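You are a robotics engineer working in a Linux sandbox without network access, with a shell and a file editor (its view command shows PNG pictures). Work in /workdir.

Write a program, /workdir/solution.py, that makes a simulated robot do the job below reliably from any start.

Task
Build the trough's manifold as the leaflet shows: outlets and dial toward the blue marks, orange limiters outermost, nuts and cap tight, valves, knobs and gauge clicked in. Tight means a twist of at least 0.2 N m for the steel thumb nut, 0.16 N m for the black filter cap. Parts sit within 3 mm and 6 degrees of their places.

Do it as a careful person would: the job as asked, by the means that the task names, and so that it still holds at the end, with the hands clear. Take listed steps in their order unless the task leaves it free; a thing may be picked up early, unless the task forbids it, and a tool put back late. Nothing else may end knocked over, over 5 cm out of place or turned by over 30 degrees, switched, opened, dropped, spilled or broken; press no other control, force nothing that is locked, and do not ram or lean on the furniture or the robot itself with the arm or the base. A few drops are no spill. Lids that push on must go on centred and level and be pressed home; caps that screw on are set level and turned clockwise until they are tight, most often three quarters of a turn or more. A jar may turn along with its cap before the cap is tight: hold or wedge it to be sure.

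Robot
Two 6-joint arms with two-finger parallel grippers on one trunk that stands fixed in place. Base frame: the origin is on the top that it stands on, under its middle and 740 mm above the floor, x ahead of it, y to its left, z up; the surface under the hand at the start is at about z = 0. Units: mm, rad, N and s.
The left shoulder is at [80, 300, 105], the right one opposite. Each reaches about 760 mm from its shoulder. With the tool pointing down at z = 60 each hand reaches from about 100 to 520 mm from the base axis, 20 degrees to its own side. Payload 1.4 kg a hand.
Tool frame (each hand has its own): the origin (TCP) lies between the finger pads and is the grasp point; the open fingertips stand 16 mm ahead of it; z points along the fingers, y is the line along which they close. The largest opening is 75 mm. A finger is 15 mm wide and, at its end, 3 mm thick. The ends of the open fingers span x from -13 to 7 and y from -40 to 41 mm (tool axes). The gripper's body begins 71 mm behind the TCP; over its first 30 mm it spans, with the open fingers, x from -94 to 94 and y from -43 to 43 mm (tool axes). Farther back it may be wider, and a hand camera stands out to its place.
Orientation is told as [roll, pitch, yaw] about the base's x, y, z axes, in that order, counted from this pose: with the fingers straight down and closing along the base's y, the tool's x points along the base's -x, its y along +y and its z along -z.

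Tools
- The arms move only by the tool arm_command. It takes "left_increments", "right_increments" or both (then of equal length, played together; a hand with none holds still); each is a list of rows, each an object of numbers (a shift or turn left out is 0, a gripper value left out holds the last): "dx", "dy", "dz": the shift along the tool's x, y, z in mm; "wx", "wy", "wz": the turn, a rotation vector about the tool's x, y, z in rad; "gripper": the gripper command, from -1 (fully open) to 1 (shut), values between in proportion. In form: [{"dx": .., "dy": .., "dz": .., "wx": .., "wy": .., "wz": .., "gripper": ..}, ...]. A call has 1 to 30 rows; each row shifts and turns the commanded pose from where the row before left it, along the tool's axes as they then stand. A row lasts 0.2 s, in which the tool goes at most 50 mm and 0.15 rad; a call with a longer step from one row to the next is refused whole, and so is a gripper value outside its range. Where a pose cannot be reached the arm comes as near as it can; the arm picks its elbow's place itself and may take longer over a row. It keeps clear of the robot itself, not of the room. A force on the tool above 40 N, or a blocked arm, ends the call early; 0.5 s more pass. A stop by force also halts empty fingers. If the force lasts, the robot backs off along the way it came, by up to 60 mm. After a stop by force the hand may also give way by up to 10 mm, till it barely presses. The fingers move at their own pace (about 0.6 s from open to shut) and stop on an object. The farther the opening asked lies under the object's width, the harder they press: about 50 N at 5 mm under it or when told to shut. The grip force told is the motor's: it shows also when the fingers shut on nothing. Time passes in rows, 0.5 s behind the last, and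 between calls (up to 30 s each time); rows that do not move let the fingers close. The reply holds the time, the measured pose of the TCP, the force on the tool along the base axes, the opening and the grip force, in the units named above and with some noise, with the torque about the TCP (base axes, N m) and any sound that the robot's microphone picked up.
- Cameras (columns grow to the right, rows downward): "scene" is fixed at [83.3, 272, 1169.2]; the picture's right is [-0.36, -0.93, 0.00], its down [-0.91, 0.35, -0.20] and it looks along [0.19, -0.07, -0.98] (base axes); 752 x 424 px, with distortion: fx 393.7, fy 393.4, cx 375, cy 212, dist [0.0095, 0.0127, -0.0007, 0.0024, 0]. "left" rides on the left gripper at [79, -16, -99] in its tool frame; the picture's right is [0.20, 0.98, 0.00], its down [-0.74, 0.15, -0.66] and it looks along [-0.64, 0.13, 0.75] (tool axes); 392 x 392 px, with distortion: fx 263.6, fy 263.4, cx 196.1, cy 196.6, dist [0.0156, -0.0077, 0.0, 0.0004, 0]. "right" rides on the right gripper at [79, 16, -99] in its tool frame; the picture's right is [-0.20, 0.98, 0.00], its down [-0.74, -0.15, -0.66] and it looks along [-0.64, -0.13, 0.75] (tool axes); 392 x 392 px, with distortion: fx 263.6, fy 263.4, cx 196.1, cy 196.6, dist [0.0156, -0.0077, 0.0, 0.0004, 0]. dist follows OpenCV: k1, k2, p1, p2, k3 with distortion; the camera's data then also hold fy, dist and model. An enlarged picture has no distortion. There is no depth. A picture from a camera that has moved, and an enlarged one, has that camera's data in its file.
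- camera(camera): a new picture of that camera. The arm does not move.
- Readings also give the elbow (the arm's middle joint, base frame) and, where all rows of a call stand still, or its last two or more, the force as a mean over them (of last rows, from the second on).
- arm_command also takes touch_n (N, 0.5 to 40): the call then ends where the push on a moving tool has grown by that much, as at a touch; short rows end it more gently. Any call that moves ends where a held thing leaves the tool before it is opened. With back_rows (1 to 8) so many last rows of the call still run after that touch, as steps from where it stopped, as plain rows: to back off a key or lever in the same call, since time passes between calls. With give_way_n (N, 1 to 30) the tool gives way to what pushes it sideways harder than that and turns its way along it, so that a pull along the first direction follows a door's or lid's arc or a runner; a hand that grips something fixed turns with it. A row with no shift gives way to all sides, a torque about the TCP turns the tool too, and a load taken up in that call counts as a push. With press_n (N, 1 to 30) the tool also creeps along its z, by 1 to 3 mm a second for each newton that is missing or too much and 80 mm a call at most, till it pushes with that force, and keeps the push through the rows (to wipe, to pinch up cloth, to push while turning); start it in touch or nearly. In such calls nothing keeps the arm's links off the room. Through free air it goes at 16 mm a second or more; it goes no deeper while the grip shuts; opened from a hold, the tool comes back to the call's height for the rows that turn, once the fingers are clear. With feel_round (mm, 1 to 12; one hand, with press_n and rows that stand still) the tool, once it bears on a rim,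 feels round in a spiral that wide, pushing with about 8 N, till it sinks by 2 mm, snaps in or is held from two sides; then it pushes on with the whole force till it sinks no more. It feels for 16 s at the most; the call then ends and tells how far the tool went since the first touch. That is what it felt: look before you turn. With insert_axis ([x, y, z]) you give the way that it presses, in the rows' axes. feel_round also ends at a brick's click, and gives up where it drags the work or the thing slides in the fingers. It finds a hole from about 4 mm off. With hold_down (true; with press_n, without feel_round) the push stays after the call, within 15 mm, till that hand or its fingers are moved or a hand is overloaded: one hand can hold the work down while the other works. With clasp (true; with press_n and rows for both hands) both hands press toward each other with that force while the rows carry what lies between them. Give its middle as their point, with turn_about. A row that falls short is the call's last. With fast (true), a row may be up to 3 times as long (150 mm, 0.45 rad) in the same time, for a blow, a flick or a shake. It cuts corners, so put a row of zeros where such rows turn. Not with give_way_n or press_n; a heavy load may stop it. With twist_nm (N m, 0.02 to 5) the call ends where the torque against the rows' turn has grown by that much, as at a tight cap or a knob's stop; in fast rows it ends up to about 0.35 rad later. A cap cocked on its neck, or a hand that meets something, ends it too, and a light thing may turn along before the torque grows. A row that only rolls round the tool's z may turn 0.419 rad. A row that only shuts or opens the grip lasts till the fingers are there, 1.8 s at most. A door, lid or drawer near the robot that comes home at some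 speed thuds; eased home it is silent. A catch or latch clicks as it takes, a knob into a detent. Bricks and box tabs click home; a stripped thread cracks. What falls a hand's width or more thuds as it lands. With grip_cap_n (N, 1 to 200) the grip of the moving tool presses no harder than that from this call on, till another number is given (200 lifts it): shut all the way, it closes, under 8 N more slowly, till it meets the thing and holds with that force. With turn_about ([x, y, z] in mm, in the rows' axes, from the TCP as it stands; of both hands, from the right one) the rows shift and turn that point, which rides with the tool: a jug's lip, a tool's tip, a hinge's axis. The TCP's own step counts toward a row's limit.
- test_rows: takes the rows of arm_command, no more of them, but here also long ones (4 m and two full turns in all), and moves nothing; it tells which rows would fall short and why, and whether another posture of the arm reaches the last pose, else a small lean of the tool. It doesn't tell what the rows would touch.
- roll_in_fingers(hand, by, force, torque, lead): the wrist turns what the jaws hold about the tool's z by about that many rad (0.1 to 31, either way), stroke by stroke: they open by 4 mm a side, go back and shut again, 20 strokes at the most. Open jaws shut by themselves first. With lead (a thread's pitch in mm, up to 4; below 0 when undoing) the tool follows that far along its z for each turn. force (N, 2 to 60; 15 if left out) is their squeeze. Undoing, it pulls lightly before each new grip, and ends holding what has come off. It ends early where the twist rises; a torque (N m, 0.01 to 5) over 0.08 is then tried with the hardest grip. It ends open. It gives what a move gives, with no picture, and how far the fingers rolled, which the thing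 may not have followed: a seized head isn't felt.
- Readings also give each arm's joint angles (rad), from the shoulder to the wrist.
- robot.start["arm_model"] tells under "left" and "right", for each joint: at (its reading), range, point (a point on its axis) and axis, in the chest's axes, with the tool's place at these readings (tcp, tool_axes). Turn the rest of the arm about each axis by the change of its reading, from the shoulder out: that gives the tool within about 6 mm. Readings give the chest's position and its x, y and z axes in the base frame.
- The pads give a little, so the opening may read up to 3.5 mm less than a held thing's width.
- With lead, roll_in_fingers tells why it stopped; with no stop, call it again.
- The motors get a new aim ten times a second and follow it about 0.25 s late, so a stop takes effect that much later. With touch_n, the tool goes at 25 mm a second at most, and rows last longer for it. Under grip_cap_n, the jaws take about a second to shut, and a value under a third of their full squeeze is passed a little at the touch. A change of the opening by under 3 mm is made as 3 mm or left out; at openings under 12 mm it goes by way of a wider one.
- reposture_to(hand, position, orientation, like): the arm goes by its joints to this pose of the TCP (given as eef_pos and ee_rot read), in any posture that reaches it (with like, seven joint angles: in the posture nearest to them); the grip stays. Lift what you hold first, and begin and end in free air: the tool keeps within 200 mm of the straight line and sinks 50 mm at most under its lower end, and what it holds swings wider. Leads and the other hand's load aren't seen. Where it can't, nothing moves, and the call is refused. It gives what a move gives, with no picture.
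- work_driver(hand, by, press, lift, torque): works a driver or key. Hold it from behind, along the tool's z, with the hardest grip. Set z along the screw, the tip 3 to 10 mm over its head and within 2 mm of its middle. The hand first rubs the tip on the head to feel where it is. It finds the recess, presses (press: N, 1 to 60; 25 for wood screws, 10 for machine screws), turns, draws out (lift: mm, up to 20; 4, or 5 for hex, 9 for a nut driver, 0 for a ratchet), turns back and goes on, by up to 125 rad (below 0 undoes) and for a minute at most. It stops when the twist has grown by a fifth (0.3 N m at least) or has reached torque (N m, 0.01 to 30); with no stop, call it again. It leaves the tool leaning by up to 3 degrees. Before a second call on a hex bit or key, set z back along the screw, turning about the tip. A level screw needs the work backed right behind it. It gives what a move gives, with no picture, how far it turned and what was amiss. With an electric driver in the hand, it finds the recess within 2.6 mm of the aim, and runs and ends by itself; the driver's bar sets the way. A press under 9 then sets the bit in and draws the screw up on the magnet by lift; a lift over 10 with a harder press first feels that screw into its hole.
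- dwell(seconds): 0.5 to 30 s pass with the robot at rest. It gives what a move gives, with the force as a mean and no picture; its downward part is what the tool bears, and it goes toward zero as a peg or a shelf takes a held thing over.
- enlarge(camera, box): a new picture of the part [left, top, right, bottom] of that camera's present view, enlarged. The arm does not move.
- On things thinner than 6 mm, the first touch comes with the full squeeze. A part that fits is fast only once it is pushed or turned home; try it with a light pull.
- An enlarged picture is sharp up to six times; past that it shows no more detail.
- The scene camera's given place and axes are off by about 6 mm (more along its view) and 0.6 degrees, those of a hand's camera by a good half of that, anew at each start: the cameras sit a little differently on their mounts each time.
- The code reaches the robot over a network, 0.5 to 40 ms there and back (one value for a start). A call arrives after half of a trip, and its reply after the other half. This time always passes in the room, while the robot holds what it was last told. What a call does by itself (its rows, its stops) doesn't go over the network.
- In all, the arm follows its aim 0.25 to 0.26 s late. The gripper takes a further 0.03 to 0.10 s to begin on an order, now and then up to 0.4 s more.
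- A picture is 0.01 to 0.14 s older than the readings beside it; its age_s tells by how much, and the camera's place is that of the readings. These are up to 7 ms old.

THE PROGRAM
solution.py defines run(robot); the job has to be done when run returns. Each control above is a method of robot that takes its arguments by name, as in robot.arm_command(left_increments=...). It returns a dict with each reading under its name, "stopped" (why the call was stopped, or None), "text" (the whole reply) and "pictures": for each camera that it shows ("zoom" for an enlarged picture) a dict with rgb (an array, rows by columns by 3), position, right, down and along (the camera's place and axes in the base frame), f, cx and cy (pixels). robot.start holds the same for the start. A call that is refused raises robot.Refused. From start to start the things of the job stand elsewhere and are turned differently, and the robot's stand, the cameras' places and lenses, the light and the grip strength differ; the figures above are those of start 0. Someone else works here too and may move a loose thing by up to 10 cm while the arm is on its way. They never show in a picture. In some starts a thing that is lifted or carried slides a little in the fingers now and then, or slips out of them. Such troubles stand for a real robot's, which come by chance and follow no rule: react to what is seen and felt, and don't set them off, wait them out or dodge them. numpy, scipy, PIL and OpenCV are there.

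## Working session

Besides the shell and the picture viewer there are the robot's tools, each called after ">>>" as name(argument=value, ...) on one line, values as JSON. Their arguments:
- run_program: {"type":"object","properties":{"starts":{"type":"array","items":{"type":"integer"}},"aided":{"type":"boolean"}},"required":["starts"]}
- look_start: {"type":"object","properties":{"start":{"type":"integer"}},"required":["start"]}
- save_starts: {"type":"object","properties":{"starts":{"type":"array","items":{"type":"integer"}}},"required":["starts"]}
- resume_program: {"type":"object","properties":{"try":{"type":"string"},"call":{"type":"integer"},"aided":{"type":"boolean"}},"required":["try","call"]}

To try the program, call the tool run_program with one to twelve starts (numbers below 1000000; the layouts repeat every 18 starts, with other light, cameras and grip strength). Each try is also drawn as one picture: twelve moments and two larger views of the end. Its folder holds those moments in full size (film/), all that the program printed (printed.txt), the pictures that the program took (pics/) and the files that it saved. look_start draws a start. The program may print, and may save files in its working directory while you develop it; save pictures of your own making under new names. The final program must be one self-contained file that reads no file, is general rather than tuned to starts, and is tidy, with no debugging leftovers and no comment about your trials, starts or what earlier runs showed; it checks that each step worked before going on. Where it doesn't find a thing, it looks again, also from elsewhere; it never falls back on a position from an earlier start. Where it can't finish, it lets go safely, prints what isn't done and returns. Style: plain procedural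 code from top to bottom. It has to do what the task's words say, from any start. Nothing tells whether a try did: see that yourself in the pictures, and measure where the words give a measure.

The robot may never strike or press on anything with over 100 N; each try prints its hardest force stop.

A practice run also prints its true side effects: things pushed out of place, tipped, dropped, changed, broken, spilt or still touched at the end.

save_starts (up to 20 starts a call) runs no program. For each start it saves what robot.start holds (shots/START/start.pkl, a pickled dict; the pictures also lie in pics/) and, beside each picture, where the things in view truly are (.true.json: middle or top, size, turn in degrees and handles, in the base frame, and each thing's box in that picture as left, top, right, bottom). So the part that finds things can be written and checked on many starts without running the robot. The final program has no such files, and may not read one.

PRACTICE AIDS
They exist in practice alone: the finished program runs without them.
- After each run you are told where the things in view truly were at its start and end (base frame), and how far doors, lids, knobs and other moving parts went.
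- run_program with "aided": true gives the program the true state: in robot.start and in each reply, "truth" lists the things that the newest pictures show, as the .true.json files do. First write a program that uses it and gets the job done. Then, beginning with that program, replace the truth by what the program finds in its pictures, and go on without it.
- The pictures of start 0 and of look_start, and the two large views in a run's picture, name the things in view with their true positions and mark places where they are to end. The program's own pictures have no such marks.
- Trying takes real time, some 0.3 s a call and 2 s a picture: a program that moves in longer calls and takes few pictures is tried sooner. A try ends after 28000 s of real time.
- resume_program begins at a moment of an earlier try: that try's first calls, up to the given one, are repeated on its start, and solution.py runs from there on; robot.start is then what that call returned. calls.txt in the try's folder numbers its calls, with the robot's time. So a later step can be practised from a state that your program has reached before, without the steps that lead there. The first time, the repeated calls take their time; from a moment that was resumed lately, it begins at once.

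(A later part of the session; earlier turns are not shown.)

```bash
cd /workdir; wc -l src/*.py dev/*.py; ls runs | tail -15
```

```text
   160 src/p1_kin.py
   323 src/p2_move.py
   330 src/p3_see.py
    60 src/p4_parts.py
   101 src/p5_setup.py
   429 src/p6_survey.py
   194 src/p7_plan.py
   295 src/p8_handle.py
   370 src/p9_job.py
    50 dev/base.py
    73 dev/cal1.py
    26 dev/cal2.py
    34 dev/cal3.py
    46 dev/cal4.py
     7 dev/cks.py
    81 dev/dbg.py
    62 dev/dry.py
    26 dev/e1.py
    25 dev/e2.py
    17 dev/e3.py
     7 dev/e4.py
    29 dev/e5.py
    20 dev/e6.py
    49 dev/e7.py
     6 dev/ed.py
    69 dev/h.py
    16 dev/hard.py
    33 dev/kin.py
    20 dev/lint.py
    15 dev/mont.py
    18 dev/ortho.py
    24 dev/parfit.py
     1 dev/s0.py
    20 dev/selfdata.py
    47 dev/selffit.py
    50 dev/selffit2.py
    31 dev/shapefit.py
    16 dev/sv.py
    20 dev/tr.py
    41 dev/vis.py
    20 dev/why.py
    15 dev/x.py
  3276 total
034_start5
035_start0
035_start1
036_start36
036_start39
036_start40
036_start41
036_start44
036_start46
036_start48
036_start49
036_start50
036_start52
036_start53
036_start74
```

```bash
cd /workdir; cat src/p1*.py src/p2*.py
```

```text
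"""Builds the trough's manifold with two arms and their hand cameras.

Units are mm, rad and N. A pose is a place p and a matrix R whose columns are its axes.
"""
from types import SimpleNamespace as Record

import cv2
import numpy as np
from scipy.optimize import least_squares
from scipy.spatial.transform import Rotation

X, Y, Z = np.eye(3)
DOWN = np.diag([-1.0, 1.0, -1.0])
world = Record()


class Trouble(Exception):
    """A step did not work."""


# ---------------------------------------------------------------- geometry

def unit(v):
    return v / np.maximum(np.linalg.norm(v, axis=-1, keepdims=True), 1e-9)


def length(v):
    return np.linalg.norm(v, axis=-1)


def rot(axis, angle):
    """Turns about base axis 0, 1 or 2, for one angle or many."""
    angle = np.asarray(angle, float)
    R = np.zeros(angle.shape + (3, 3))
    i, j = (axis + 1) % 3, (axis + 2) % 3
    R[..., axis, axis] = 1
    R[..., i, i] = R[..., j, j] = np.cos(angle)
    R[..., j, i] = np.sin(angle)
    R[..., i, j] = -np.sin(angle)
    return R


def turn(vector):
    return Rotation.from_rotvec(vector).as_matrix()


def turn_vector(R):
    return Rotation.from_matrix(R).as_rotvec()


def apply(R, v):
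    return (R @ np.asarray(v, float)[..., None])[..., 0]


def wrap(angle):
    return (angle + np.pi) % (2 * np.pi) - np.pi


def heading(v):
    return np.arctan2(v[..., 1], v[..., 0])


# ---------------------------------------------------------------- kinematics

# Joints: base, shoulder, elbow, wrist pitch, wrist yaw, roll.
LOW = np.array([-2.55, -1.3, 0.38, -1.51, -1.5, -2.03])
HIGH = np.array([2.55, 2.02, 3.02, 1.51, 1.5, 2.03])
BENT = 0.65
SHOULDER, UPPER, FORE, WRIST = [20, 0, 105], [0, 0, 264], [-60, 0, 245], [0, 0, 74]
TOOL = np.array([44, 0, 166.3])
MASS = np.array([1.4, 1.0, 0.7, 0.8])
CARRIED_BY = np.array([[1, 1, 1, 1], [1, 1, 1, 1], [0, 1, 1, 1],
                       [0, 0, 1, 1], [0, 0, 0, 1], [0, 0, 0, 1]])

# An arm's errors: 6 joint offsets, 6 sags per N m, the camera's shift and turn on its mount,
# the tilt of its foot, and how far its tool begins from where it is read.
ERROR_MEAN = np.r_[0, 0.004, -0.002, 0, 0, 0, 0, 0.0009, 0.0018, 0.005, 0.008, 0, np.zeros(6), 0, -0.017, 0, 0, 0]
ERROR_SPREAD = np.r_[0.011, 0.006, 0.008, 0.042, 0.035, 0.045, 1e-6, 0.0003, 0.001, 0.003, 0.004, 0.003,
                     3.5, 3.5, 3.5, 0.004, 0.004, 0.004, 0.003, 0.006, 1, 1, 1]


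def chain(arm, q):
    """The joints' places and axes and the tool's pose, for one set of angles or many."""
    q = np.asarray(q, float)
    base = arm.tilt @ rot(2, q[..., 0])
    upper = base @ rot(1, q[..., 1])
    fore = upper @ rot(1, q[..., 2])
    wrist = fore @ rot(1, q[..., 3])
    R = wrist @ rot(0, q[..., 4]) @ rot(2, q[..., 5])
    shoulder = arm.base + base @ SHOULDER
    elbow = shoulder + upper @ UPPER
    pitch = elbow + fore @ FORE
    yaw = pitch + wrist @ WRIST
    places = np.stack([arm.base + 0 * yaw, shoulder, elbow, pitch, yaw, yaw], -2)
    across = base[..., 1]
    axes = np.stack([base[..., 2], across, across, across, wrist[..., 0], R[..., 2]], -2)
    return places, axes, yaw + R @ TOOL, R


def tool_pose(arm, q):
    return chain(arm, q)[2:]


def solve(arm, p, R):
    """The joint angles for a tool pose (or many); not a number where it is out of reach."""
    w = (p - R @ TOOL - arm.base) @ arm.tilt
    base = heading(w)
    local = rot(2, -base) @ arm.tilt.T @ R
    slope = np.arctan2(local[..., 0, 2], local[..., 2, 2]) % (2 * np.pi)
    r = length(w[..., :2]) - SHOULDER[0] - WRIST[2] * np.sin(slope)
    z = w[..., 2] - SHOULDER[2] - WRIST[2] * np.cos(slope)
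    a, b = UPPER[2], length(FORE)
    with np.errstate(invalid="ignore"):
        bend = np.arccos((r * r + z * z - a * a - b * b) / (2 * a * b))
    shoulder = np.arctan2(r, z) - np.arctan2(b * np.sin(bend), a + b * np.cos(bend))
    elbow = bend - np.arctan2(FORE[0], FORE[2])
    return np.stack([base, shoulder, elbow, slope - shoulder - elbow,
                     -np.arcsin(np.clip(local[..., 1, 2], -1, 1)),
                     np.arctan2(local[..., 1, 0], local[..., 1, 1])], -1)


def weight_torques(arm, q):
    places, axes, p, R = chain(arm.told, q)
    middles = np.stack([places[..., 1:3, :].mean(-2), places[..., 2:4, :].mean(-2),
                        places[..., 4, :], p + R @ [-40, 0, -110]], -2)
    levers = middles[..., None, :, :] - places[..., :, None, :]
    moments = (levers * (CARRIED_BY * MASS)[..., None]).sum(-2)
    return (np.cross(moments, -0.00981 * Z) * axes).sum(-1)


def true_angles(arm, q, errors=None):
    """Where the joints truly stand when the motors read q."""
    errors = arm.errors if errors is None else errors
    return q + errors[:6] + errors[6:12] * weight_torques(arm, q)


def footing(arm, errors):
    """Where the foot of an arm with these errors truly stands, and how it is tilted."""
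    tilted = Record(base=arm.told.base, tilt=turn([*errors[18:20], 0]))
    astray = tool_pose(tilted, true_angles(arm, arm.first, errors))[0] - tool_pose(arm.told, arm.first)[0]
    return Record(base=tilted.base - astray + errors[20:], tilt=tilted.tilt)


def set_errors(arm, errors):
    arm.errors = errors
    vars(arm).update(vars(footing(arm, errors)))


def motor_angles(arm, q):
    """What the motors have to read for the joints to stand truly at q."""
    guess = q - (true_angles(arm, q) - q)
    return guess - (true_angles(arm, guess) - q)


def joint_margin(arm, q):
    """How far the joints are from their stops and the wrist from the base's axis; below 0 where out of reach."""
    q = motor_angles(arm, q)
    slopes = np.cumsum(q[..., 1:4], -1)
    out = SHOULDER[0] + np.sin(slopes) @ [UPPER[2], FORE[2], WRIST[2]] + FORE[0] * np.cos(slopes[..., 1])
    return np.nan_to_num(np.minimum(np.minimum(q - LOW, HIGH - q).min(-1), (out - 30) / 100), nan=-1)


# ---------------------------------------------------------------- what the arms must not hit

# Balls that fill a finger: x, z, radius, and the gap they should keep.
FINGER_BALLS = np.array([
    [5.5, 14.5, 1.5, 0], [0, 14.5, 1.5, 0], [-6.5, 14.5, 1.5, 0],
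    [4.5, 6, 2.5, 0], [-4, 6, 2.5, 0], [-13, 6, 2.5, 1], [4, -2, 3, 0], [-8, -2, 3, 0], [-19, -2, 3, 1],
    [3, -10, 4, 0], [-11, -10, 4, 0], [-25, -10, 4, 2], [1, -22, 6, 1], [-16, -22, 6, 1], [-33, -22, 6, 2],
    [-1, -36, 8, 2], [-22, -36, 8, 2], [-44, -36, 8, 3], [-3, -52, 10, 3], [-30, -52, 10, 3],
    [-58, -52, 10, 3], [-4, -66, 11, 3], [-74, -60, 10, 3], [-89, -64, 10, 3]])
# Balls round the gripper's body and its camera: x, y toward the camera's side, z, radius.
BODY_BALLS = np.array([
    [-22, 22, -84, 30], [-22, -22, -84, 30], [-68, 22, -84, 30], [-68, -22, -84, 30],
    [-44, 0, -120, 40], [-44, 0, -165, 44], [79, 17, -109, 24], [48, 13, -114, 16], [18, 10, -124, 16]])
COARSE = np.r_[0, 2, 9, 15, 21, 23, 24, 26, 33, 39, 45, 47:55]
PARKED = np.array([0.8, -0.75, 1.75, 1.4, 0, 0])
LEAFLET_FOOT, LEAFLET_LEAN, LEAFLET_HALF = 210, 0.7, 210


def hand_balls(arm, width, load):
    """Middles (in the tool's axes) and radii of the hand and of what it carries."""
    x, z, radius, gap = FINGER_BALLS.T
    fingers = [np.stack([x, side * (width / 2 + radius), z, radius + gap], 1) for side in (1, -1)]
    balls = np.vstack(fingers + [BODY_BALLS * [1, -arm.side, 1, 1]] + ([] if load is None else [load]))
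    return balls[:, :3], balls[:, 3]


def arm_balls(arm, q, width, load=None):
    """Middles and radii of the hand, its load, the wrist, the forearm and the upper arm."""
    places, axes, p, R = chain(arm, q)
    middles, radii = hand_balls(arm, width, load)
    hand = p[..., None, :] + middles @ np.swapaxes(R, -1, -2)
    wrist = places[..., 4:5, :] - 48 * axes[..., 4:5, :]
    weights = np.array([[0, 0, 1], [0, .25, .75], [0, .5, .5], [0, .75, .25], [0, 1, 0],
                        [.2, .8, 0], [.4, .6, 0], [.6, .4, 0], [.8, .2, 0], [1, 0, 0]])
    links = weights @ places[..., 1:4, :]
    return np.concatenate([hand, wrist, links], -2), np.r_[radii, 44, [50] * 5, 42, 42, 44, 50, 54]


def block(a, b, radius, top):
    """An obstacle: all that lies within radius of the stretch a-b, up to a height."""
    return np.r_[a[:2], b[:2], radius, top]


def block_gaps(points, blocks):
    """The distance of each point to the nearest block; 200 where none is near."""
    flat = points.reshape(-1, 3)
    gap = np.full(len(flat), 200.0)
    x, y, z = np.ascontiguousarray(flat.T)
    for ax, ay, bx, by, radius, top in blocks:
        dx, dy = bx - ax, by - ay
        near = np.flatnonzero((z < top + 80) & (abs(x - ax - dx / 2) < abs(dx) / 2 + radius + 80)
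                              & (abs(y - ay - dy / 2) < abs(dy) / 2 + radius + 80))
        u, v = x[near] - ax, y[near] - ay
        along = np.clip((u * dx + v * dy) / (dx * dx + dy * dy + 1e-9), 0, 1)
        beside, above = np.hypot(u - along * dx, v - along * dy) - radius, z[near] - top
        outside = np.hypot(np.maximum(beside, 0), np.maximum(above, 0))
        gap[near] = np.minimum(gap[near], outside + np.minimum(np.maximum(beside, above), 0))
    return gap.reshape(points.shape[:-1])


def room_gaps(points):
    """The distance of each point to the bench top, the walls and the leaflet."""
    gap = points[..., 2]
    if world.bench is None:
        return gap
    x, y, z = np.moveaxis((points - world.bench.p) @ world.bench.R, -1, 0)
    before = (LEAFLET_FOOT - 6 + LEAFLET_LEAN * z - x) / np.hypot(1, LEAFLET_LEAN)
    leaflet = np.maximum(np.maximum(before, abs(y - world.leaflet_y) - LEAFLET_HALF - 5), z - 280)
    return np.minimum(np.minimum(gap, leaflet), np.minimum(570 - y, 400 - x))


def own_gap(arm, q, width):
    """How far the arm keeps from where the robot, going by its motors, would stop it to protect itself."""
    middles, radii = arm_balls(arm.told, motor_angles(arm, q), width)
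    other_middles, other_radii = arm_balls(arm.other.told, arm.other.parked, 75)
    some = np.r_[COARSE, -11:0]
    middles, radii, other_middles, other_radii = middles[..., some, :], radii[some], other_middles[some], other_radii[some]
    hand, hand_radii = middles[..., :-11, :], radii[:-11]
    feet = np.minimum(block_gaps(hand, foot_blocks(arm)) - 7, block_gaps(hand, foot_blocks(arm.other)) - 28) - hand_radii
    own = length(hand[..., None, :] - middles[..., None, -5:, :]) - hand_radii[:, None] - radii[-5:] - 3
    other = length(middles[..., :-5, None, :] - other_middles) - radii[:-5, None] - other_radii - 45
    refused = [150 * (abs(q - posture).max(-1) - 0.2) for posture in arm.refused]
    return np.min([feet.min(-1), own.min((-1, -2)), other.min((-1, -2))] + refused, 0)


def clearance(arm, q, width, load=None, skip=()):
    """The least gap between the arm and anything else, the other arm being parked."""
    middles, radii = arm_balls(arm, q, width, load)
    gaps = np.minimum(room_gaps(middles), block_gaps(middles, obstacles(skip))) - radii
    return np.minimum(gaps[..., :-4].min(-1), own_gap(arm, q, width))


def room_for(arm, p, R, width, load=None, skip=()):
    """Joint angles and clearance for many tool poses; the clearance is -99 where out of reach."""
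    q = solve(arm, p, R)
    gap = np.full(len(q), -99.0)
    reached = joint_margin(arm, q) > 0
    if reached.any():
        gap[reached] = clearance(arm, q[reached], width, load, skip)
    return q, gap


# ---------------------------------------------------------------- moving

STICTION = np.array([0.007, 0.016, 0.015, 0.012, 0.009, 0.008])
STIFFNESS = np.array([80, 80, 80, 10, 10, 10]) * 1000.0
SHOULDER_JOINT = np.eye(6)[1]


def take_readings(reply):
    """Keeps what a reply tells of both arms."""
    for arm in world.arms:
        R = Rotation.from_euler("xyz", reply[arm.name + "_ee_rot"]).as_matrix() @ DOWN
        arm.read = solve(arm.told, np.array(reply[arm.name + "_eef_pos"]), R)
        arm.width, arm.squeeze = reply[arm.name + "_grip_width"], reply[arm.name + "_grip_force"]
        locate(arm)
    world.reply = reply
    world.heard += reply["text"]


def locate(arm):
    """Works out where the hand truly is."""
    arm.q = true_angles(arm, arm.read)
    arm.p, arm.R = tool_pose(arm, arm.q)


def rows_between(arm, a, b, stride):
    """Rows that take the command from the motor angles a to b."""
    (pa, pb), (Ra, Rb) = tool_pose(arm, [a, b])
    count = max(length(pb - pa) / stride, length(turn_vector(Ra.T @ Rb)) / 0.14, abs(b - a).max() / 0.2)
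    for count in range(int(count) + 1, 999):
        p, R = tool_pose(arm, np.linspace(a, b, count + 1))
        back = np.swapaxes(R[:-1], 1, 2)
        shifts, turns = apply(back, np.diff(p, axis=0)), turn_vector(back @ R[1:])
        if length(shifts).max() < 49 and length(turns).max() < 0.148:
            return [dict(zip(("dx", "dy", "dz", "wx", "wy", "wz"), map(float, row)))
                    for row in np.hstack([shifts, turns])]


def command(arm, rows, **options):
    """Plays rows and tells whether they ran to their end; if not, the arm goes on from where it stands."""
    take_readings(world.robot.arm_command(**{arm.name + "_increments": rows}, **options))
    if "would meet" in world.reply["text"]:
        arm.refused.append(arm.q)
    if world.reply["stopped"] or "out of reach" in world.reply["text"]:
        trace("  halted", world.reply["stopped"], [l for l in world.reply["text"].split("\n") if "reach" in l], arm.read.round(2).tolist())
        arm.aim = arm.read.copy()
        return False
    return True


def send(arm, aims, stride=45, opening=None):
    """Leads the motors through the given angles."""
    rows = []
    for aim in aims:
        rows += rows_between(arm, arm.aim, aim, stride)
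        arm.aim = np.array(aim)
    if opening is not None:
        rows[0]["gripper"] = float(1 - opening / 37.5)
    calls = -(-len(rows) // 30)
    for i in range(calls):
        some = rows[i * len(rows) // calls:(i + 1) * len(rows) // calls]
        if not command(arm, some):
            raise Trouble(world.reply["stopped"] or "the %s arm fell short" % arm.name)


def set_opening(arm, opening, squeeze=200):
    """Moves the fingers alone."""
    command(arm, [{"gripper": float(1 - opening / 37.5)}], grip_cap_n=squeeze)


def rest(seconds):
    take_readings(world.robot.dwell(seconds=seconds))


def aim_for(arm, q, push=0.0):
    """The command that holds the joints truly at q, bearing the load and pushing down with a force."""
    places, axes, p, _ = chain(arm, q)
    push = push - (WEIGHTS[arm.held.part.kind] if arm.held else 0)
    return motor_angles(arm, q) + (np.cross(p[..., None, :] - places, -push * Z) * axes).sum(-1) / STIFFNESS


def line_to(arm, p, R=None, step=12):
    """True joint angles along the straight way from the tool's pose to another."""
    vector = np.zeros(3) if R is None else turn_vector(arm.R.T @ R)
    share = np.linspace(0, 1, int(max(length(p - arm.p) / step, length(vector) / 0.13)) + 2)[1:, None]
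    return solve(arm, arm.p + share * (p - arm.p), arm.R @ turn(share * vector))


def glide(arm, path, push=0.0, **options):
    """Goes along true joint angles as far as they can be reached, making up for the joints' friction."""
    path = path[:np.cumprod(joint_margin(arm, path) > -0.02).sum()]
    if len(path):
        steps = np.diff(np.vstack([arm.q, path]), axis=0)
        send(arm, aim_for(arm, path, push) + 0.8 * STICTION * np.tanh(steps / 0.003), **options)


def way_is_clear(arm, stations, width, load, margin):
    """Whether the joints can run from station to station with a margin; near the ends it may be smaller."""
    q = np.vstack([np.linspace(a, b, int(abs(b - a).max() / 0.05) + 2)
                   for a, b in zip(stations, stations[1:])])
    margins = joint_margin(arm, q)
    if margins.min() < min(margins[0], 0) - 0.03:
        return False
    gap = clearance(arm, q, width, load)
    run = np.r_[0, np.cumsum(length(np.diff(tool_pose(arm, q)[0], axis=0)))]
    needed = np.minimum(gap[0] + run * margin / 150, gap[-1] + (run[-1] - run) * margin / 150) - 3
    return bool((gap > np.minimum(needed, margin)).all())


def travel(arm, goal, opening=None):
    """Takes the arm through free air to the true joint angles goal."""
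    if joint_margin(arm, goal) < -0.03:
        raise Trouble("a pose is out of reach")
    if goal is not arm.parked and world.bench is not None:
        park(arm.other)
    start, load, width = arm.q, load_balls(arm), max(arm.width, opening or 0)
    arm.aim = aim_for(arm, start) + np.clip(arm.aim - aim_for(arm, start), -1.5 * STICTION, 1.5 * STICTION)

    def raised(q, lift):
        return q - SHOULDER_JOINT * lift / max(length(tool_pose(arm, q)[0][:2] - arm.base[:2]), 200)

    def drawn_in(q):
        return np.r_[q[0], PARKED[1:4], q[4:] * [0.3, 1]]

    ways = [[start, goal]]
    ways += [[start, raised(start, a), raised(goal, b), goal]
             for a, b in ((30, 30), (70, 30), (30, 70), (80, 80), (130, 130), (190, 190))]
    ways += [[start, raised(start, a), drawn_in(start), drawn_in(goal), raised(goal, b), goal]
             for a in (70, 0) for b in (70, 0)]
    for _ in range(60):
        middle = np.clip((start + goal) / 2 + world.random.normal(0, 0.45, 6), LOW + 0.3, HIGH - 0.1)
        lifts = world.random.uniform(0, 110, 2)
        ways.append([start, raised(start, lifts[0]), middle, raised(goal, lifts[1]), goal])
    for margin in (22, 12, 5):
        for way in ways:
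            if way_is_clear(arm, way, width, load, margin):
                send(arm, aim_for(arm, np.array(way[1:])), opening=opening)
                arm.came_from = goal
                return
    raise Trouble("no free way for the %s arm" % arm.name)


def park(arm):
    """Draws the arm in, high over its own base and turned away from the other."""
    if not is_parked(arm):
        travel(arm, arm.parked)


def is_parked(arm):
    return abs(arm.q - arm.parked).max() < 0.2


def settle(arm, q):
    """Goes to the true angles q with a dying shake that frees the joints from their friction.

    Where they then come to rest also tells where the command really is.
    """
    aim = aim_for(arm, q)
    swings = np.linspace(1.7, 0.3, 10) * (-1.0) ** np.arange(10)
    send(arm, [aim], stride=14)
    send(arm, [aim + s * STICTION * [1, 1, -1, 1, 1, 1] for s in swings] + [aim])
    arm.aim = aim + 0.7 * (arm.q - q)
    trace("  settled", arm.p - tool_pose(arm, q)[0], ((arm.q - q) * 1000).round())


def reach_of(arm, q):
    """How far the tool goes down for one rad of the shoulder."""
    places, axes, p, _ = chain(arm, q)
    return -np.cross(axes[..., 1, :], p - places[..., 1, :])[..., 2]


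def over(arm, q, height):
    """The angles so much higher up: straight up where the arm can, else by the shoulder alone."""
    p, R = tool_pose(arm, q)
    straight = solve(arm, p + height * Z, R)
    swung = q - SHOULDER_JOINT * (height / np.maximum(reach_of(arm, q), 60))[..., None]
    can = (joint_margin(arm, straight) > 0.02) & (straight[..., 2] > BENT)
    can &= own_gap(arm, np.where(can[..., None], straight, q), 45) > 4
    return np.where(can[..., None], straight, swung)


def poise(arm, p, R, height, within):
    """Comes to rest so high over a pose that the shoulder alone can take the hand down to it."""
    q = solve(arm, p, R)
    if joint_margin(arm, q) < -0.01:
        raise Trouble("a pose is out of reach")
    for attempt in range(4):
        lowered = tool_pose(arm, arm.q + SHOULDER_JOINT * (arm.p[2] - p[2]) / reach_of(arm, q))
        miss = length((lowered[0] - p)[:2]) + 100 * abs(turn_vector(lowered[1] @ R.T)[2])
        if miss < within * (1 + attempt / 4) and abs(arm.p[2] - p[2] - height) < 4:
            return
        settle(arm, q - SHOULDER_JOINT * height / reach_of(arm, q))


def sink(arm, height, tries=3):
    """Lowers the tool to a height by the shoulder alone. Returns how far above it the tool ends."""
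    for attempt in range(tries):
        left = arm.p[2] - height
        if left > 0.7:
            aim = arm.aim + SHOULDER_JOINT * left / reach_of(arm, arm.q)
            aim[1] += 0 if attempt else aim_for(arm, arm.q)[1] - arm.aim[1] + 0.8 * STICTION[1]
            send(arm, [aim], stride=5)
    return arm.p[2] - height


def rise(arm, height):
    """Takes the hand up or, where the robot refuses that, back the way it came."""
    way = over(arm, arm.q, height) - arm.q
    try:
        glide(arm, arm.q + way * [[0.1], [0.4], [1]], stride=20)
    except Trouble:
        if arm.held and is_empty(arm):
            raise
        glide(arm, np.linspace(arm.q, arm.came_from, 4)[1:], stride=20)


def push_down(arm, q, force):
    """Presses down, or pulls up, with a force on what the hand touches at the true angles q."""
    aim = aim_for(arm, q, force)
    send(arm, [aim + 0.8 * STICTION * np.tanh((aim - aim_for(arm, q)) / STICTION)], stride=10)
```

```bash
cd /workdir; cat src/p3*.py src/p4*.py src/p5*.py
```

```text
# ---------------------------------------------------------------- shapes

def lathe(colour, corners, marks=(), hidden=(), place=(0, 0, 0), axes=np.eye(3), bore=0):
    """A round piece, from its corners as (height, radius).

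    Each corner shows as a circle, but for those numbered in hidden; marks are further circles.
    """
    rings = [corner for i, corner in enumerate(corners) if i not in hidden] + list(marks)
    z, r = np.array(corners, float).T
    return Record(colour=colour, z=z, r=r, rings=np.array(rings, float).reshape(-1, 2), bore=bore,
                  p=np.array(place, float), R=axes)


def shape(pieces, lines=(), boxes=()):
    """Round pieces, straight edges (pairs of points) and solid boxes (pairs of corners)."""
    return Record(pieces=pieces, lines=np.array(lines, float).reshape(-1, 2, 3),
                  boxes=np.array(boxes, float).reshape(-1, 2, 3))


def joined(placed, reach=np.inf):
    """One shape from several placed ones, without the pieces that lie out of reach of its origin."""
    pieces = [Record(**dict(vars(piece), p=p + R @ piece.p, R=R @ piece.R))
              for form, p, R in placed for piece in form.pieces]
    return shape([piece for piece in pieces if length(piece.p[:2]) < reach],
                 np.vstack([p + form.lines @ R.T for form, p, R in placed]),
                 np.vstack([p + form.boxes for form, p, _ in placed]))


def is_inside(form, points, depth=0.25):
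    inside = np.zeros(points.shape[:-1], bool)
    for piece in form.pieces:
        x, y, z = np.moveaxis((points - piece.p) @ piece.R, -1, 0)
        out = x * x + y * y
        near = (out < (piece.r.max() - depth) ** 2) & (out >= piece.bore ** 2)
        radius = np.minimum(np.interp(z[near] - depth, piece.z, piece.r, 0, 0),
                            np.interp(z[near] + depth, piece.z, piece.r, 0, 0))
        inside[near] |= np.sqrt(out[near]) < radius - depth
    for low, high in form.boxes:
        inside |= ((points > low + depth) & (points < high - depth)).all(-1)
    return inside


def in_fingers(points, width, margin):
    """Whether points, given in the tool's axes, lie in a finger."""
    x, z, out = points[..., 0], points[..., 2], abs(points[..., 1]) - width / 2
    thick = np.interp(z, [-75, -52, -9, 16], [24, 22, 8, 3])
    back = np.interp(z, [-56, -42, 16], [-96, -60, -8])
    return ((z < 16 + margin) & (z > -75) & (x < 7 + margin) & (x > back - margin)
            & (out > -margin) & (out < thick + margin))


def edges_of(form, eye, spacing):
    """Points on the edges of a shape as seen from eye, with the edges' directions."""
    points, directions = [], []
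    stretches = list(form.lines)
    for piece in form.pieces:
        for z, r in piece.rings:
            count = int(np.clip(2 * np.pi * r / spacing, 12, 72))
            frames = piece.R @ rot(2, np.arange(count) * 2 * np.pi / count)
            points.append(piece.p + frames @ [r, 0, z])
            directions.append(frames[:, :, 1])
        local = (eye - piece.p) @ piece.R
        for z0, z1, r0, r1 in zip(piece.z, piece.z[1:], piece.r, piece.r[1:]):
            if z1 - z0 > 2.5 and r0 == r1 and length(local[:2]) > 1.5 * r0:
                for side in (1, -1):
                    frame = piece.R @ rot(2, heading(local) + side * np.arccos(r0 / length(local[:2])))
                    stretches.append([piece.p + frame @ [r0, 0, z0], piece.p + frame @ [r0, 0, z1]])
    for a, b in stretches:
        count = int(np.clip(length(b - a) / spacing, 2, 60))
        points.append(a + (np.arange(count)[:, None] + 0.5) / count * (b - a))
        directions.append(np.tile(unit(b - a), (count, 1)))
    return np.vstack(points), np.vstack(directions)


# ---------------------------------------------------------------- pictures

def camera_pose(arm, q, errors=None):
    """The true pose of a hand's camera when the motors read q."""
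    foot, errors = (arm, arm.errors) if errors is None else (footing(arm, errors), errors)
    p, R = tool_pose(foot, true_angles(arm, q, errors))
    return p + R @ (arm.mount_p + errors[12:15]), R @ turn(errors[15:18]) @ arm.mount_R


def picture_axes(picture):
    left, _, right = np.linalg.svd(np.array([picture["right"], picture["down"], picture["along"]]).T)
    return left @ right


def slopes_of(rgb, blur):
    smooth = cv2.GaussianBlur(np.log(rgb.astype(np.float32) + 25), (0, 0), blur)
    return [cv2.Sobel(smooth, cv2.CV_32F, 1 - k, k, ksize=3) / 8 for k in (0, 1)]


def hues_of(rgb):
    """Redness and blueness against green, and brightness, on a log scale."""
    red, green, blue = np.moveaxis(np.log(rgb.astype(np.float32) + 8), -1, 0)
    return np.stack([red - green, blue - green, green], -1)


def learn_wood(view):
    """Notes the bench top's colour in this camera; all other colours are judged against it."""
    hues = hues_of(view.rgb[::4, ::4]).reshape(-1, 3)
    view.arm.wood_pixels.append(hues[(abs(hues[:, :2] - [0.23, -0.48]) < [0.17, 0.27]).all(1)])
    pixels = np.vstack(view.arm.wood_pixels)
    if len(pixels) > 500:
        view.arm.wood = np.median(pixels, 0)


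def colours_of(arm, rgb):
    """For each colour, how well each pixel has it, from 0 to 1."""
    red, blue, light = np.moveaxis(hues_of(rgb) - np.float32(arm.wood), -1, 0)

    def ramp(value, none, full):
        return np.clip((value - none) / (full - none), 0, 1)

    sky = ramp(blue - red, 0.8, 1.05) * ramp(red, -0.25, -0.35) * ramp(blue, 0.3, 0.45)
    grey = ramp(blue, 0.12, 0.28) * ramp(red, 0.08, -0.02) * ramp(red, -0.65, -0.5) * (1 - sky)
    maps = {"blue": sky,
            "green": ramp(red, -0.35, -0.55) * ramp(blue, 0.3, 0.18),
            "orange": ramp(red, 0.22, 0.36) * ramp(blue, -0.85, -0.65) * ramp(light, -1.5, -1.2),
            "brass": ramp(blue, -0.25, -0.55) * ramp(red, 0.7, 0.5) * ramp(red, -0.4, -0.3),
            "white": grey * ramp(light, -0.6, -0.1), "black": grey * ramp(light, -0.45, -0.8), "grey": grey}
    maps.update(bright=np.maximum(maps["green"], maps["orange"]), hole=ramp(light, -1.2, -1.8))
    return maps


def view_of(arm, picture):
    """A picture without distortion, with the true pose of its camera."""
    rgb, f = picture["rgb"], picture["f"]
    if picture.get("dist") is not None:
        ideal = np.array([[f, 0, picture["cx"]], [0, f, picture["cy"]], [0, 0, 1]])
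        rgb = cv2.undistort(rgb, ideal, np.array(picture["dist"], float))
    R = picture_axes(picture) @ arm.mount_R.T
    view = Record(arm=arm, rgb=rgb, f=f, centre=np.array([picture["cx"], picture["cy"]]) - 0.5,
                  read=solve(arm.told, np.array(picture["position"]) - R @ arm.mount_p, R), width=arm.width)
    view.slope, view.small, view.range = slopes_of(rgb, 1.0), {}, 300
    place_view(view)
    return view


def place_view(view):
    view.p, view.R = camera_pose(view.arm, view.read)
    view.tool_p, view.tool_R = tool_pose(view.arm, true_angles(view.arm, view.read))


def photo(arm):
    view = view_of(arm, world.robot.camera(camera=arm.name)["pictures"][arm.name])
    learn_wood(view)
    return view


def close_up(arm, point, radius):
    """An enlarged picture of what lies within radius of a point."""
    p, R = camera_pose(arm, arm.read)
    local = (point - p) @ R
    half = float(np.clip(arm.f * radius * length(local) / local[2] ** 2, 30, 190))
    u, v = np.clip(arm.centre + arm.f * local[:2] / local[2], half, 392 - half).tolist()
    reply = world.robot.enlarge(camera=arm.name, box=[u - half, v - half, u + half, v + half])
    view = view_of(arm, reply["pictures"]["zoom"])
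    view.range = length(local)
    return view


def project(view, points):
    local = (points - view.p) @ view.R
    return view.centre + view.f * local[..., :2] / np.maximum(local[..., 2:], 1)


def in_picture(view, pixels, border=3):
    return ((pixels > border) & (pixels < np.array(view.rgb.shape[1::-1]) - 1 - border)).all(-1)


def behind_fingers(view, points, margin=1.5):
    """Whether a finger stands between the camera and these points."""
    eye, local = (view.p - view.tool_p) @ view.tool_R, (points - view.tool_p) @ view.tool_R
    reach = np.minimum(length(local - eye) - 2 * margin - 1, 200)[..., None, None]
    rays = eye + unit(local - eye)[..., None, :] * (60 + (reach - 60) * np.linspace(0, 1, 48)[:, None])
    seen = (points - view.p) @ view.R
    return in_fingers(rays, view.width, margin).any(-1) | (seen[..., 1] > 0.35 * seen[..., 2])


def sample(image, pixels):
    pixels = pixels.astype(np.float32)
    return cv2.remap(image, pixels[..., 0], pixels[..., 1], cv2.INTER_LINEAR,
                     borderMode=cv2.BORDER_REPLICATE)


# ---------------------------------------------------------------- fitting shapes to pictures

def outline(view, form, p, R, covers=(), spacing=9):
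    """The edges of a placed shape that a view should show: points, pixels and normals."""
    points, directions = edges_of(form, (view.p - p) @ R, spacing * view.range / view.f)
    points, directions = p + points @ R.T, directions @ R.T
    shown = in_picture(view, project(view, points))
    shown[shown] = ~behind_fingers(view, points[shown])
    screens = [(form, p, R, np.geomspace(0.6, 60, 26), 0.25)]
    screens += [(*cover, np.arange(1, 110, 2.0), -0.5) for cover in covers]
    for screen, screen_p, screen_R, steps, depth in screens:
        rays = points[shown, None] + unit(view.p - points[shown])[:, None] * steps[:, None]
        shown[shown] = ~is_inside(screen, (rays - screen_p) @ screen_R, depth).any(1)
    points, pixels = points[shown], project(view, points[shown])
    tangents = unit(project(view, points + 0.01 * directions[shown]) - pixels)
    return points, pixels, tangents[:, ::-1] * [1, -1]


def patches(view, form, p, R):
    """Pixels well within each round piece of a placed shape, with the piece's colour."""
    found = []
    for piece in form.pieces:
        z = np.interp([0.1, 0.5, 0.9], [0, 1], piece.z[[0, -1]])
        rings = np.c_[0.8 * np.interp(z, piece.z, piece.r), 0 * z, z]
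        points = piece.p + apply(rot(2, np.arange(8) * np.pi / 4)[:, None], rings).reshape(-1, 3) @ piece.R.T
        rays = points[:, None] + unit((view.p - p) @ R - points)[:, None] * np.arange(2, 50, 3)[:, None]
        points = points[~is_inside(shape([other for other in form.pieces if other is not piece]), rays).any(1)]
        points = p + points @ R.T
        pixels = project(view, points[~behind_fingers(view, points)])
        found.append((piece.colour, pixels[in_picture(view, pixels)]))
    return found


def edges_near(view, pixels, normals, reach):
    """Along each pixel's normal: where edges lie that run its way, and how clear they are."""
    steps = np.arange(-int(reach) - 2, int(reach) + 3)
    probes = pixels[:, None] + steps[:, None] * normals[:, None]
    gx, gy = (sample(slope, probes) for slope in view.slope)
    nx, ny = normals.T[:, :, None, None]
    across, along = length(gx * nx + gy * ny), length(gx * ny - gy * nx)
    before, here, after = across[:, :-2], across[:, 1:-1], across[:, 2:]
    peaks = (here >= before) & (here > after) & (here > 0.015) & (here > 1.8 * along[:, 1:-1])
    places = steps[1:-1] + peaks * 0.5 * (before - after) / np.minimum(before - 2 * here + after, -1e-9)
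    return places, peaks * here / (here + 0.03)


def small_maps(view, shrink):
    """A shrunk view: how strongly edges run in each of eight directions, and its colours."""
    if shrink not in view.small:
        rgb = cv2.resize(view.rgb, None, fx=1 / shrink, fy=1 / shrink, interpolation=cv2.INTER_AREA)
        gx, gy = slopes_of(rgb, 0.6)
        xx, xy, yy = (gx * gx).sum(2), (gx * gy).sum(2), (gy * gy).sum(2)
        strength = np.sqrt(xx + yy)
        ridge = np.maximum(strength - 0.8 * cv2.GaussianBlur(strength, (0, 0), 2), 0)
        ridge = ridge ** 2 / (ridge ** 2 + 0.03 ** 2)
        double_angle = np.arctan2(2 * xy, xx - yy)
        maps = colours_of(view.arm, rgb)
        for k in range(8):
            fitting = ridge * np.maximum(np.cos(double_angle - k * np.pi / 4), 0) ** 2
            fitting = cv2.GaussianBlur(fitting.astype(np.float32), (0, 0), 0.8)
            maps[k] = 1.5 * fitting - 0.7 * cv2.blur(fitting, (15, 15))
        view.small[shrink] = maps
    return view.small[shrink]


def slide_search(view, form, p, R, within, covers=(), grain=0.6):
    """Slides a shape over the picture by up to within mm; returns the best score and its place."""
    pixel_size = min((p - view.p) @ view.R[:, 2], view.range) / view.f
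    shrink = int(np.clip(round(grain / pixel_size), 1, 8))
    _, pixels, normals = outline(view, form, p, R, covers, 3 * shrink)
    if len(pixels) < 12:
        return 0.0, p
    directions = np.rint(heading(normals) * 8 / np.pi).astype(int) % 8
    groups = [(k, pixels[directions == k], 1 / (len(pixels) + 10)) for k in range(8)]
    coloured = patches(view, form, p, R)
    groups += [(colour, some, 0.4 / (sum(len(group) for _, group in coloured) + 4)) for colour, some in coloured]
    n = int(min(within / pixel_size / shrink, 90)) + 1
    maps, total = small_maps(view, shrink), np.zeros((2 * n + 1, 2 * n + 1), np.float32)
    for key, some, weight in groups:
        padded = np.pad(maps[key] * np.float32(weight), ((n, n + 1), (n, n + 1)))
        for u, v in ((some + 0.5) / shrink).astype(int):
            total += padded[v:v + 2 * n + 1, u:u + 2 * n + 1]
    v, u = np.unravel_index(total.argmax(), total.shape)
    return total[v, u], p + view.R[:, :2] @ [u - n, v - n] * shrink * pixel_size


def refine(views, form, p, R, prior, spread, covers=(), slack=1.0):
    """Draws a shape's outline onto the edges in the views, from up to about slack mm off.

    prior is the expected pose; spread tells how far the shape may be off it in x, y, z and in its turn.
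    Returns the pose, its certainty, and the share and the number of outline points that were met.
    """
    stiffness = np.diag(1 / np.square(spread))
    pixel_size = views[0].range / views[0].f
    for blur in np.geomspace(np.clip(slack / pixel_size, 2, 12), 1, 6):
        slopes, places, clearness, counts = [], [], [], []
        for view in views:
            points, pixels, normals = outline(view, form, p, R, covers, max(7, 2 * blur))
            if len(points):
                local = (points - view.p) @ view.R
                inward = -(normals * local[:, :2]).sum(1) / local[:, 2]
                pull = np.c_[normals, inward] * view.f / local[:, 2:] @ view.R.T
                slopes.append(np.c_[pull, np.cross(points - p, pull)])
                near = edges_near(view, pixels, normals, 2.5 * blur)
                places.append(near[0])
                clearness.append(near[1])
                crowded = (length(pixels[:, None] - pixels) < 6) & (abs(normals @ normals.T) > 0.8)
                counts.append(1 / crowded.sum(1))
        if sum(map(len, slopes)) < 10:
            return Record(p=p, R=R, share=0.0, count=0, certainty=np.zeros((6, 6)))
        slopes, places, clearness = np.vstack(slopes), np.vstack(places), np.vstack(clearness)
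        counts = np.concatenate(counts)
        off, step = np.r_[prior[0] - p, turn_vector(prior[1] @ R.T)], np.zeros(6)
        for _ in range(8):
            weights = clearness * np.exp(-0.5 * np.square((places - (slopes @ step)[:, None]) / blur))
            weights *= (counts / blur ** 2 / (weights.sum(1) + 0.25))[:, None]
            certainty = slopes.T * weights.sum(1) @ slopes
            step = np.linalg.solve(certainty + stiffness, slopes.T @ (weights * places).sum(1) + stiffness @ off)
        p, R = p + step[:3], turn(step[3:]) @ R
    met = counts[((abs(places - (slopes @ step)[:, None]) < 1.4) & (clearness > 0)).any(1)].sum()
    return Record(p=p, R=R, share=met / (counts.sum() + 5), count=met, certainty=certainty)


def colour_share(view, form, p, R):
    """How much of a placed shape has its colours in the view."""
    maps = small_maps(view, 2)
    values = [sample(maps[colour], (some[None] + 0.5) / 2 - 0.5)[0]
              for colour, some in patches(view, form, p, R) if len(some)]
    return float(np.concatenate(values).mean()) if values else 0.0


def find_shape(view, form, poses, within, spread, covers=(), tries=3):
    """The best fit of a shape within so many mm of any of the given poses."""
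    slid = sorted((slide_search(view, form, p, R, within, covers) + (p, R) for p, R in poses),
                  key=lambda found: -found[0])
    fits = [refine([view], form, start, R, (p, R), spread, covers, slack)
            for score, start, p, R in slid[:tries] if score > 0.7 * slid[0][0] or score == slid[0][0]
            for slack in (1.2, 0.6)]
    best = max(fits, key=lambda fit: fit.share)
    best.colour = colour_share(view, form, best.p, best.R)
    return best


# ---------------------------------------------------------------- the parts

def rectangle(x, y, z, dx, dy):
    corners = [(x - dx, y - dy, z), (x + dx, y - dy, z), (x + dx, y + dy, z), (x - dx, y + dy, z)]
    return list(zip(corners, corners[1:] + corners[:1]))


SHAPES = {
    "limiter": shape([lathe("bright", [(0, 7.85), (16.2, 7.85), (17.8, 6.6)], [(17.8, 2.9), (8.9, 7.85)])]),
    "knob": shape([lathe("blue", [(0, 17.5), (12.65, 17.5), (15, 15.55)], [(15, 7.06)])]),
    "cap": shape([lathe("black", [(0, 18.5), (25.7, 18.5), (28, 16.55)])]),
    "filter": shape([lathe("grey", [(0, 8.2), (1.2, 9.5), (5.5, 9.5), (35, 9.5)], hidden=[0, 3]),
                     lathe("white", [(35, 9.55), (38.3, 9.55), (40, 8.05)])]),
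    "valve": shape([lathe("white", [(0, 6.5), (1.5, 8), (9, 8), (9, 12), (21.5, 12), (23, 10.5)], [(4.5, 8)]),
                    lathe("brass", [(23, 6.8), (26.7, 6.8), (26.7, 3.9), (35.7, 3.9), (37, 2.6)])]),
    "nut": shape([lathe("grey", [(0, 7.5), (22, 7.5), (22, 12.5), (32, 12.5), (33, 11.5)], [(33, 3.3), (0, 4.5)])]),
    "gauge": shape([lathe("brass", [(0, 6.45), (1.3, 7.95), (9.3, 7.95), (9.3, 10.95), (14.5, 10.95), (14.5, 5.9),
                                    (22, 5.9)], hidden=[6]),
                    lathe("black", [(-10.6, 18.07), (-8.4, 20), (8.7, 20), (10.8, 18.07)],
                          place=(0, 0, 42), axes=rot(1, np.pi / 2))]),
}
SIZES = {"limiter": (18, 8), "knob": (15, 17.5), "cap": (28, 18.5), "filter": (40, 9.5),
         "valve": (37, 12), "nut": (33, 12.5), "gauge": (62, 20), "pipe": (54, 0)}
WEIGHTS = {"limiter": 0, "knob": 0.1, "cap": 0.1, "filter": 0.1, "valve": 0.2, "nut": 0.6, "gauge": 0.6, "pipe": 6}
# How each kind can rest, the usual way first: its tilt in degrees and the height of its middle.
RESTING = {"limiter": [(0, 9), (90, 8), (180, 9)], "knob": [(0, 7.5), (90, 17.5), (180, 7.5)],
           "cap": [(0, 14), (90, 18.5), (180, 14)], "filter": [(0, 20), (90, 9.5), (180, 20)],
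           "valve": [(90, 12), (76, 14), (62, 15), (108, 13), (0, 18.5)],
           "nut": [(77, 11), (90, 12.5), (0, 16.5), (180, 16.5)], "gauge": [(90, 11), (106, 17)],
           "pipe": [(0, 27)]}
ON_RIM = rot(2, -np.pi / 2)
FILTER_Y, GAUGE_Y, OUTLET_Y, LUG_Y = 118, 66.6, [16.5, -29.5, -75.5, -121.5], [175, -175]
RIM, BOARD_TOP, HOLDER_TOP = 54, 12, 16
# The two holder blocks beside the board: x, y and half their length.
HOLDERS = [(110, 303, 27.3), (80, -345, 100)]
# The things of the next workplace, to the right: stretches with their radius and height.
NEIGHBOURS = [((5, -540), (155, -540), 14, 103), ((5, -540), (5, -710), 14, 103), ((155, -540), (155, -710), 14, 103),
              ((80, -620), (80, -1200), 90, 103), ((38, -575), (50, -632), 32, 114), ((-85, -670), (-85, -1200), 45, 45)]


def pipe_shape():
    pieces = [lathe("brass", [(26, 14.2), (53, 14.1)], [(53, 12.35), (51.4, 11)], [0], (0, FILTER_Y, 0), bore=12.3)]
    pieces += [lathe("brass", [(26, 12.3), (RIM, 12.3)], [(RIM, 9.9), (52.4, 8.5)], [0], (0, y, 0), bore=9.9)
               for y in [GAUGE_Y] + OUTLET_Y]
    pieces += [lathe("brass", [(0, 10.8), (4.3, 10.8)], [(4.3, 3.9)], [0], (0, y, 0)) for y in LUG_Y]
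    for colour, corners in (("brass", [(13, 8.9), (30.2, 8.9)]), ("blue", [(30.2, 7.9), (34.9, 7.9)])):
        pieces += [lathe(colour, corners, [], [0], (0, y, 13), rot(1, -np.pi / 2)) for y in OUTLET_Y]
    straps = [((x, side * 143, 4.3), (x, side * 168, 4.3)) for x in (8.9, -8.9) for side in (1, -1)]
    return shape(pieces, straps, [[(-13, -141, 0), (13, 141, 26)], [(-8, -170, 0), (8, 170, 5.5)]])


def board_shape():
    studs = [lathe("grey", [(0, 3), (22.3, 3), (23.8, 2.05)], [], [1], (0, y, 0)) for y in LUG_Y]
    marks = [line for y in OUTLET_Y for line in rectangle(-48.4, y - 0.4, 0.2, 8.2, 12.2)]
    return shape(studs, rectangle(-8.2, 0, -0.5, 52.1, 199.8) + marks)


SHAPES.update(pipe=pipe_shape(), board=board_shape())


# ---------------------------------------------------------------- what is known of the bench

def make_arm(start, name):
    side = 1 if name == "left" else -1
    picture = start["pictures"][name]
    p = np.array(start[name + "_eef_pos"])
    R = Rotation.from_euler("xyz", start[name + "_ee_rot"]).as_matrix() @ DOWN
    told = Record(side=side, base=np.array([60.0, 300 * side, 0]), tilt=np.eye(3))
    arm = Record(name=name, side=side, told=told, first=solve(told, p, R), parked=PARKED * [side, 1, 1, 1, 1, 1],
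                 mount_p=np.array([79, -16.4 * side, -99.25]), mount_R=R.T @ picture_axes(picture),
                 f=picture["f"], centre=np.array([picture["cx"], picture["cy"]]),
                 aim=solve(told, p, R), came_from=solve(told, p, R), held=None, refused=[], looks=[],
                 wood=np.array([0.2, -0.38, 4.8]), wood_pixels=[])
    set_errors(arm, ERROR_MEAN)
    return arm


def set_up(robot):
    world.__dict__.clear()
    world.robot, world.random, world.heard, world.unrest = robot, np.random.default_rng(1), "", 0
    world.bench, world.board, world.pipe = None, None, None
    world.parts, world.sightings, world.photos = [], [], []
    world.arms = left, right = make_arm(robot.start, "left"), make_arm(robot.start, "right")
    left.other, right.other = right, left
    take_readings(robot.start)


def on_board(x, y, z=0.0):
    """A point given from the middle between the two studs, on the board's top."""
    return world.board.p + world.board.R @ [x, y, z]


def foot_blocks(arm):
    return blocks_at(Record(p=arm.told.base, R=np.eye(3)), flat_box(0, 0, 35, 103, 62))


def obstacles(skip=()):
    """Blocks for the robot's own feet, the fixed things on the bench and the parts."""
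    blocks = [block((0, 0), (0, 0), 56, 100), block((0, 0), (-10, 0), 44, 900)]
    for arm in world.arms:
        blocks += foot_blocks(arm) + [block(arm.told.base, arm.told.base, 46, 150)]
    if world.bench is not None:
        blocks += slabs() + [block(on_board(0, y), on_board(0, y), 3, BOARD_TOP + 24) for y in LUG_Y]
        blocks += blocks_at(world.bench, NEIGHBOURS)
    for part in world.parts:
        if part.p is not None and not any(part is other for other in skip):
            blocks += part_blocks(part)
    return blocks


def blocks_at(pose, stretches):
    """Blocks from stretches (a, b, radius, top) that are given in the axes of a pose."""
    return [block(pose.p + pose.R[:, :2] @ a, pose.p + pose.R[:, :2] @ b, radius, pose.p[2] + top)
            for a, b, radius, top in stretches]


def flat_box(x, y, half_x, half_y, top):
    """Stretches that fill a box and its corners."""
    return [((x + side, y - half_y + radius), (x + side, y + half_y - radius), radius, top)
            for side, radius in ((0, half_x), (0.7 * half_x, 0.3 * half_x), (-0.7 * half_x, 0.3 * half_x))]


def slabs():
    """Blocks for the board and the holders."""
    holders = [stretch for x, y, half in HOLDERS for stretch in flat_box(x, y, 25, half, HOLDER_TOP)]
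    return blocks_at(world.board, flat_box(-8, 0, 52.5, 200, 0)) + blocks_at(world.bench, holders)


def ground_under(point):
    return max([b[5] for b in slabs() if block_gaps(point * [1, 1, 0], [b]) < 0], default=0)


def part_blocks(part):
    if part.kind == "pipe":
        stretches = [((0, y), (0, y), 12.5, RIM) for y in [GAUGE_Y] + OUTLET_Y]
        stretches += [((0, FILTER_Y), (0, FILTER_Y), 15, RIM), ((0, FILTER_Y), (20, FILTER_Y), 12, 24),
                      ((0, -132), (0, 132), 14, 26), ((0, -175), (0, 175), 11, 4), ((-20, -118), (-20, 13), 16, 22)]
        return blocks_at(part, stretches)
    tall, radius = SIZES[part.kind]
    axis = part.R[:, 2]
    inset = min(radius * (1 - abs(axis[2])) * 0.8, tall / 2)
    a, b = part.p + axis * inset, part.p + axis * (tall - inset)
    return [block(a, b, radius, max(a[2], b[2]) + min(radius, 12.5) * length(axis[:2]))]


def part_balls(kind):
    """Balls round a part, in its own axes."""
    if kind == "pipe":
        return np.array([[0, y, z, 20] for y in range(-170, 171, 34) for z in (16, 38) if z < 20 or abs(y) < 140]
                        + [[-24, y, 13, 13] for y in OUTLET_Y], float)
    tall, radius = SIZES[kind]
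    return np.array([[0, 0, z, radius] for z in (min(radius, tall / 2), max(tall - radius, tall / 2))], float)


def load_balls(arm):
    """Balls round what a hand holds, in the tool's axes."""
    if arm.held is not None:
        balls = part_balls(arm.held.part.kind)
        return np.c_[arm.held.p + balls[:, :3] @ arm.held.R.T, balls[:, 3]]
```

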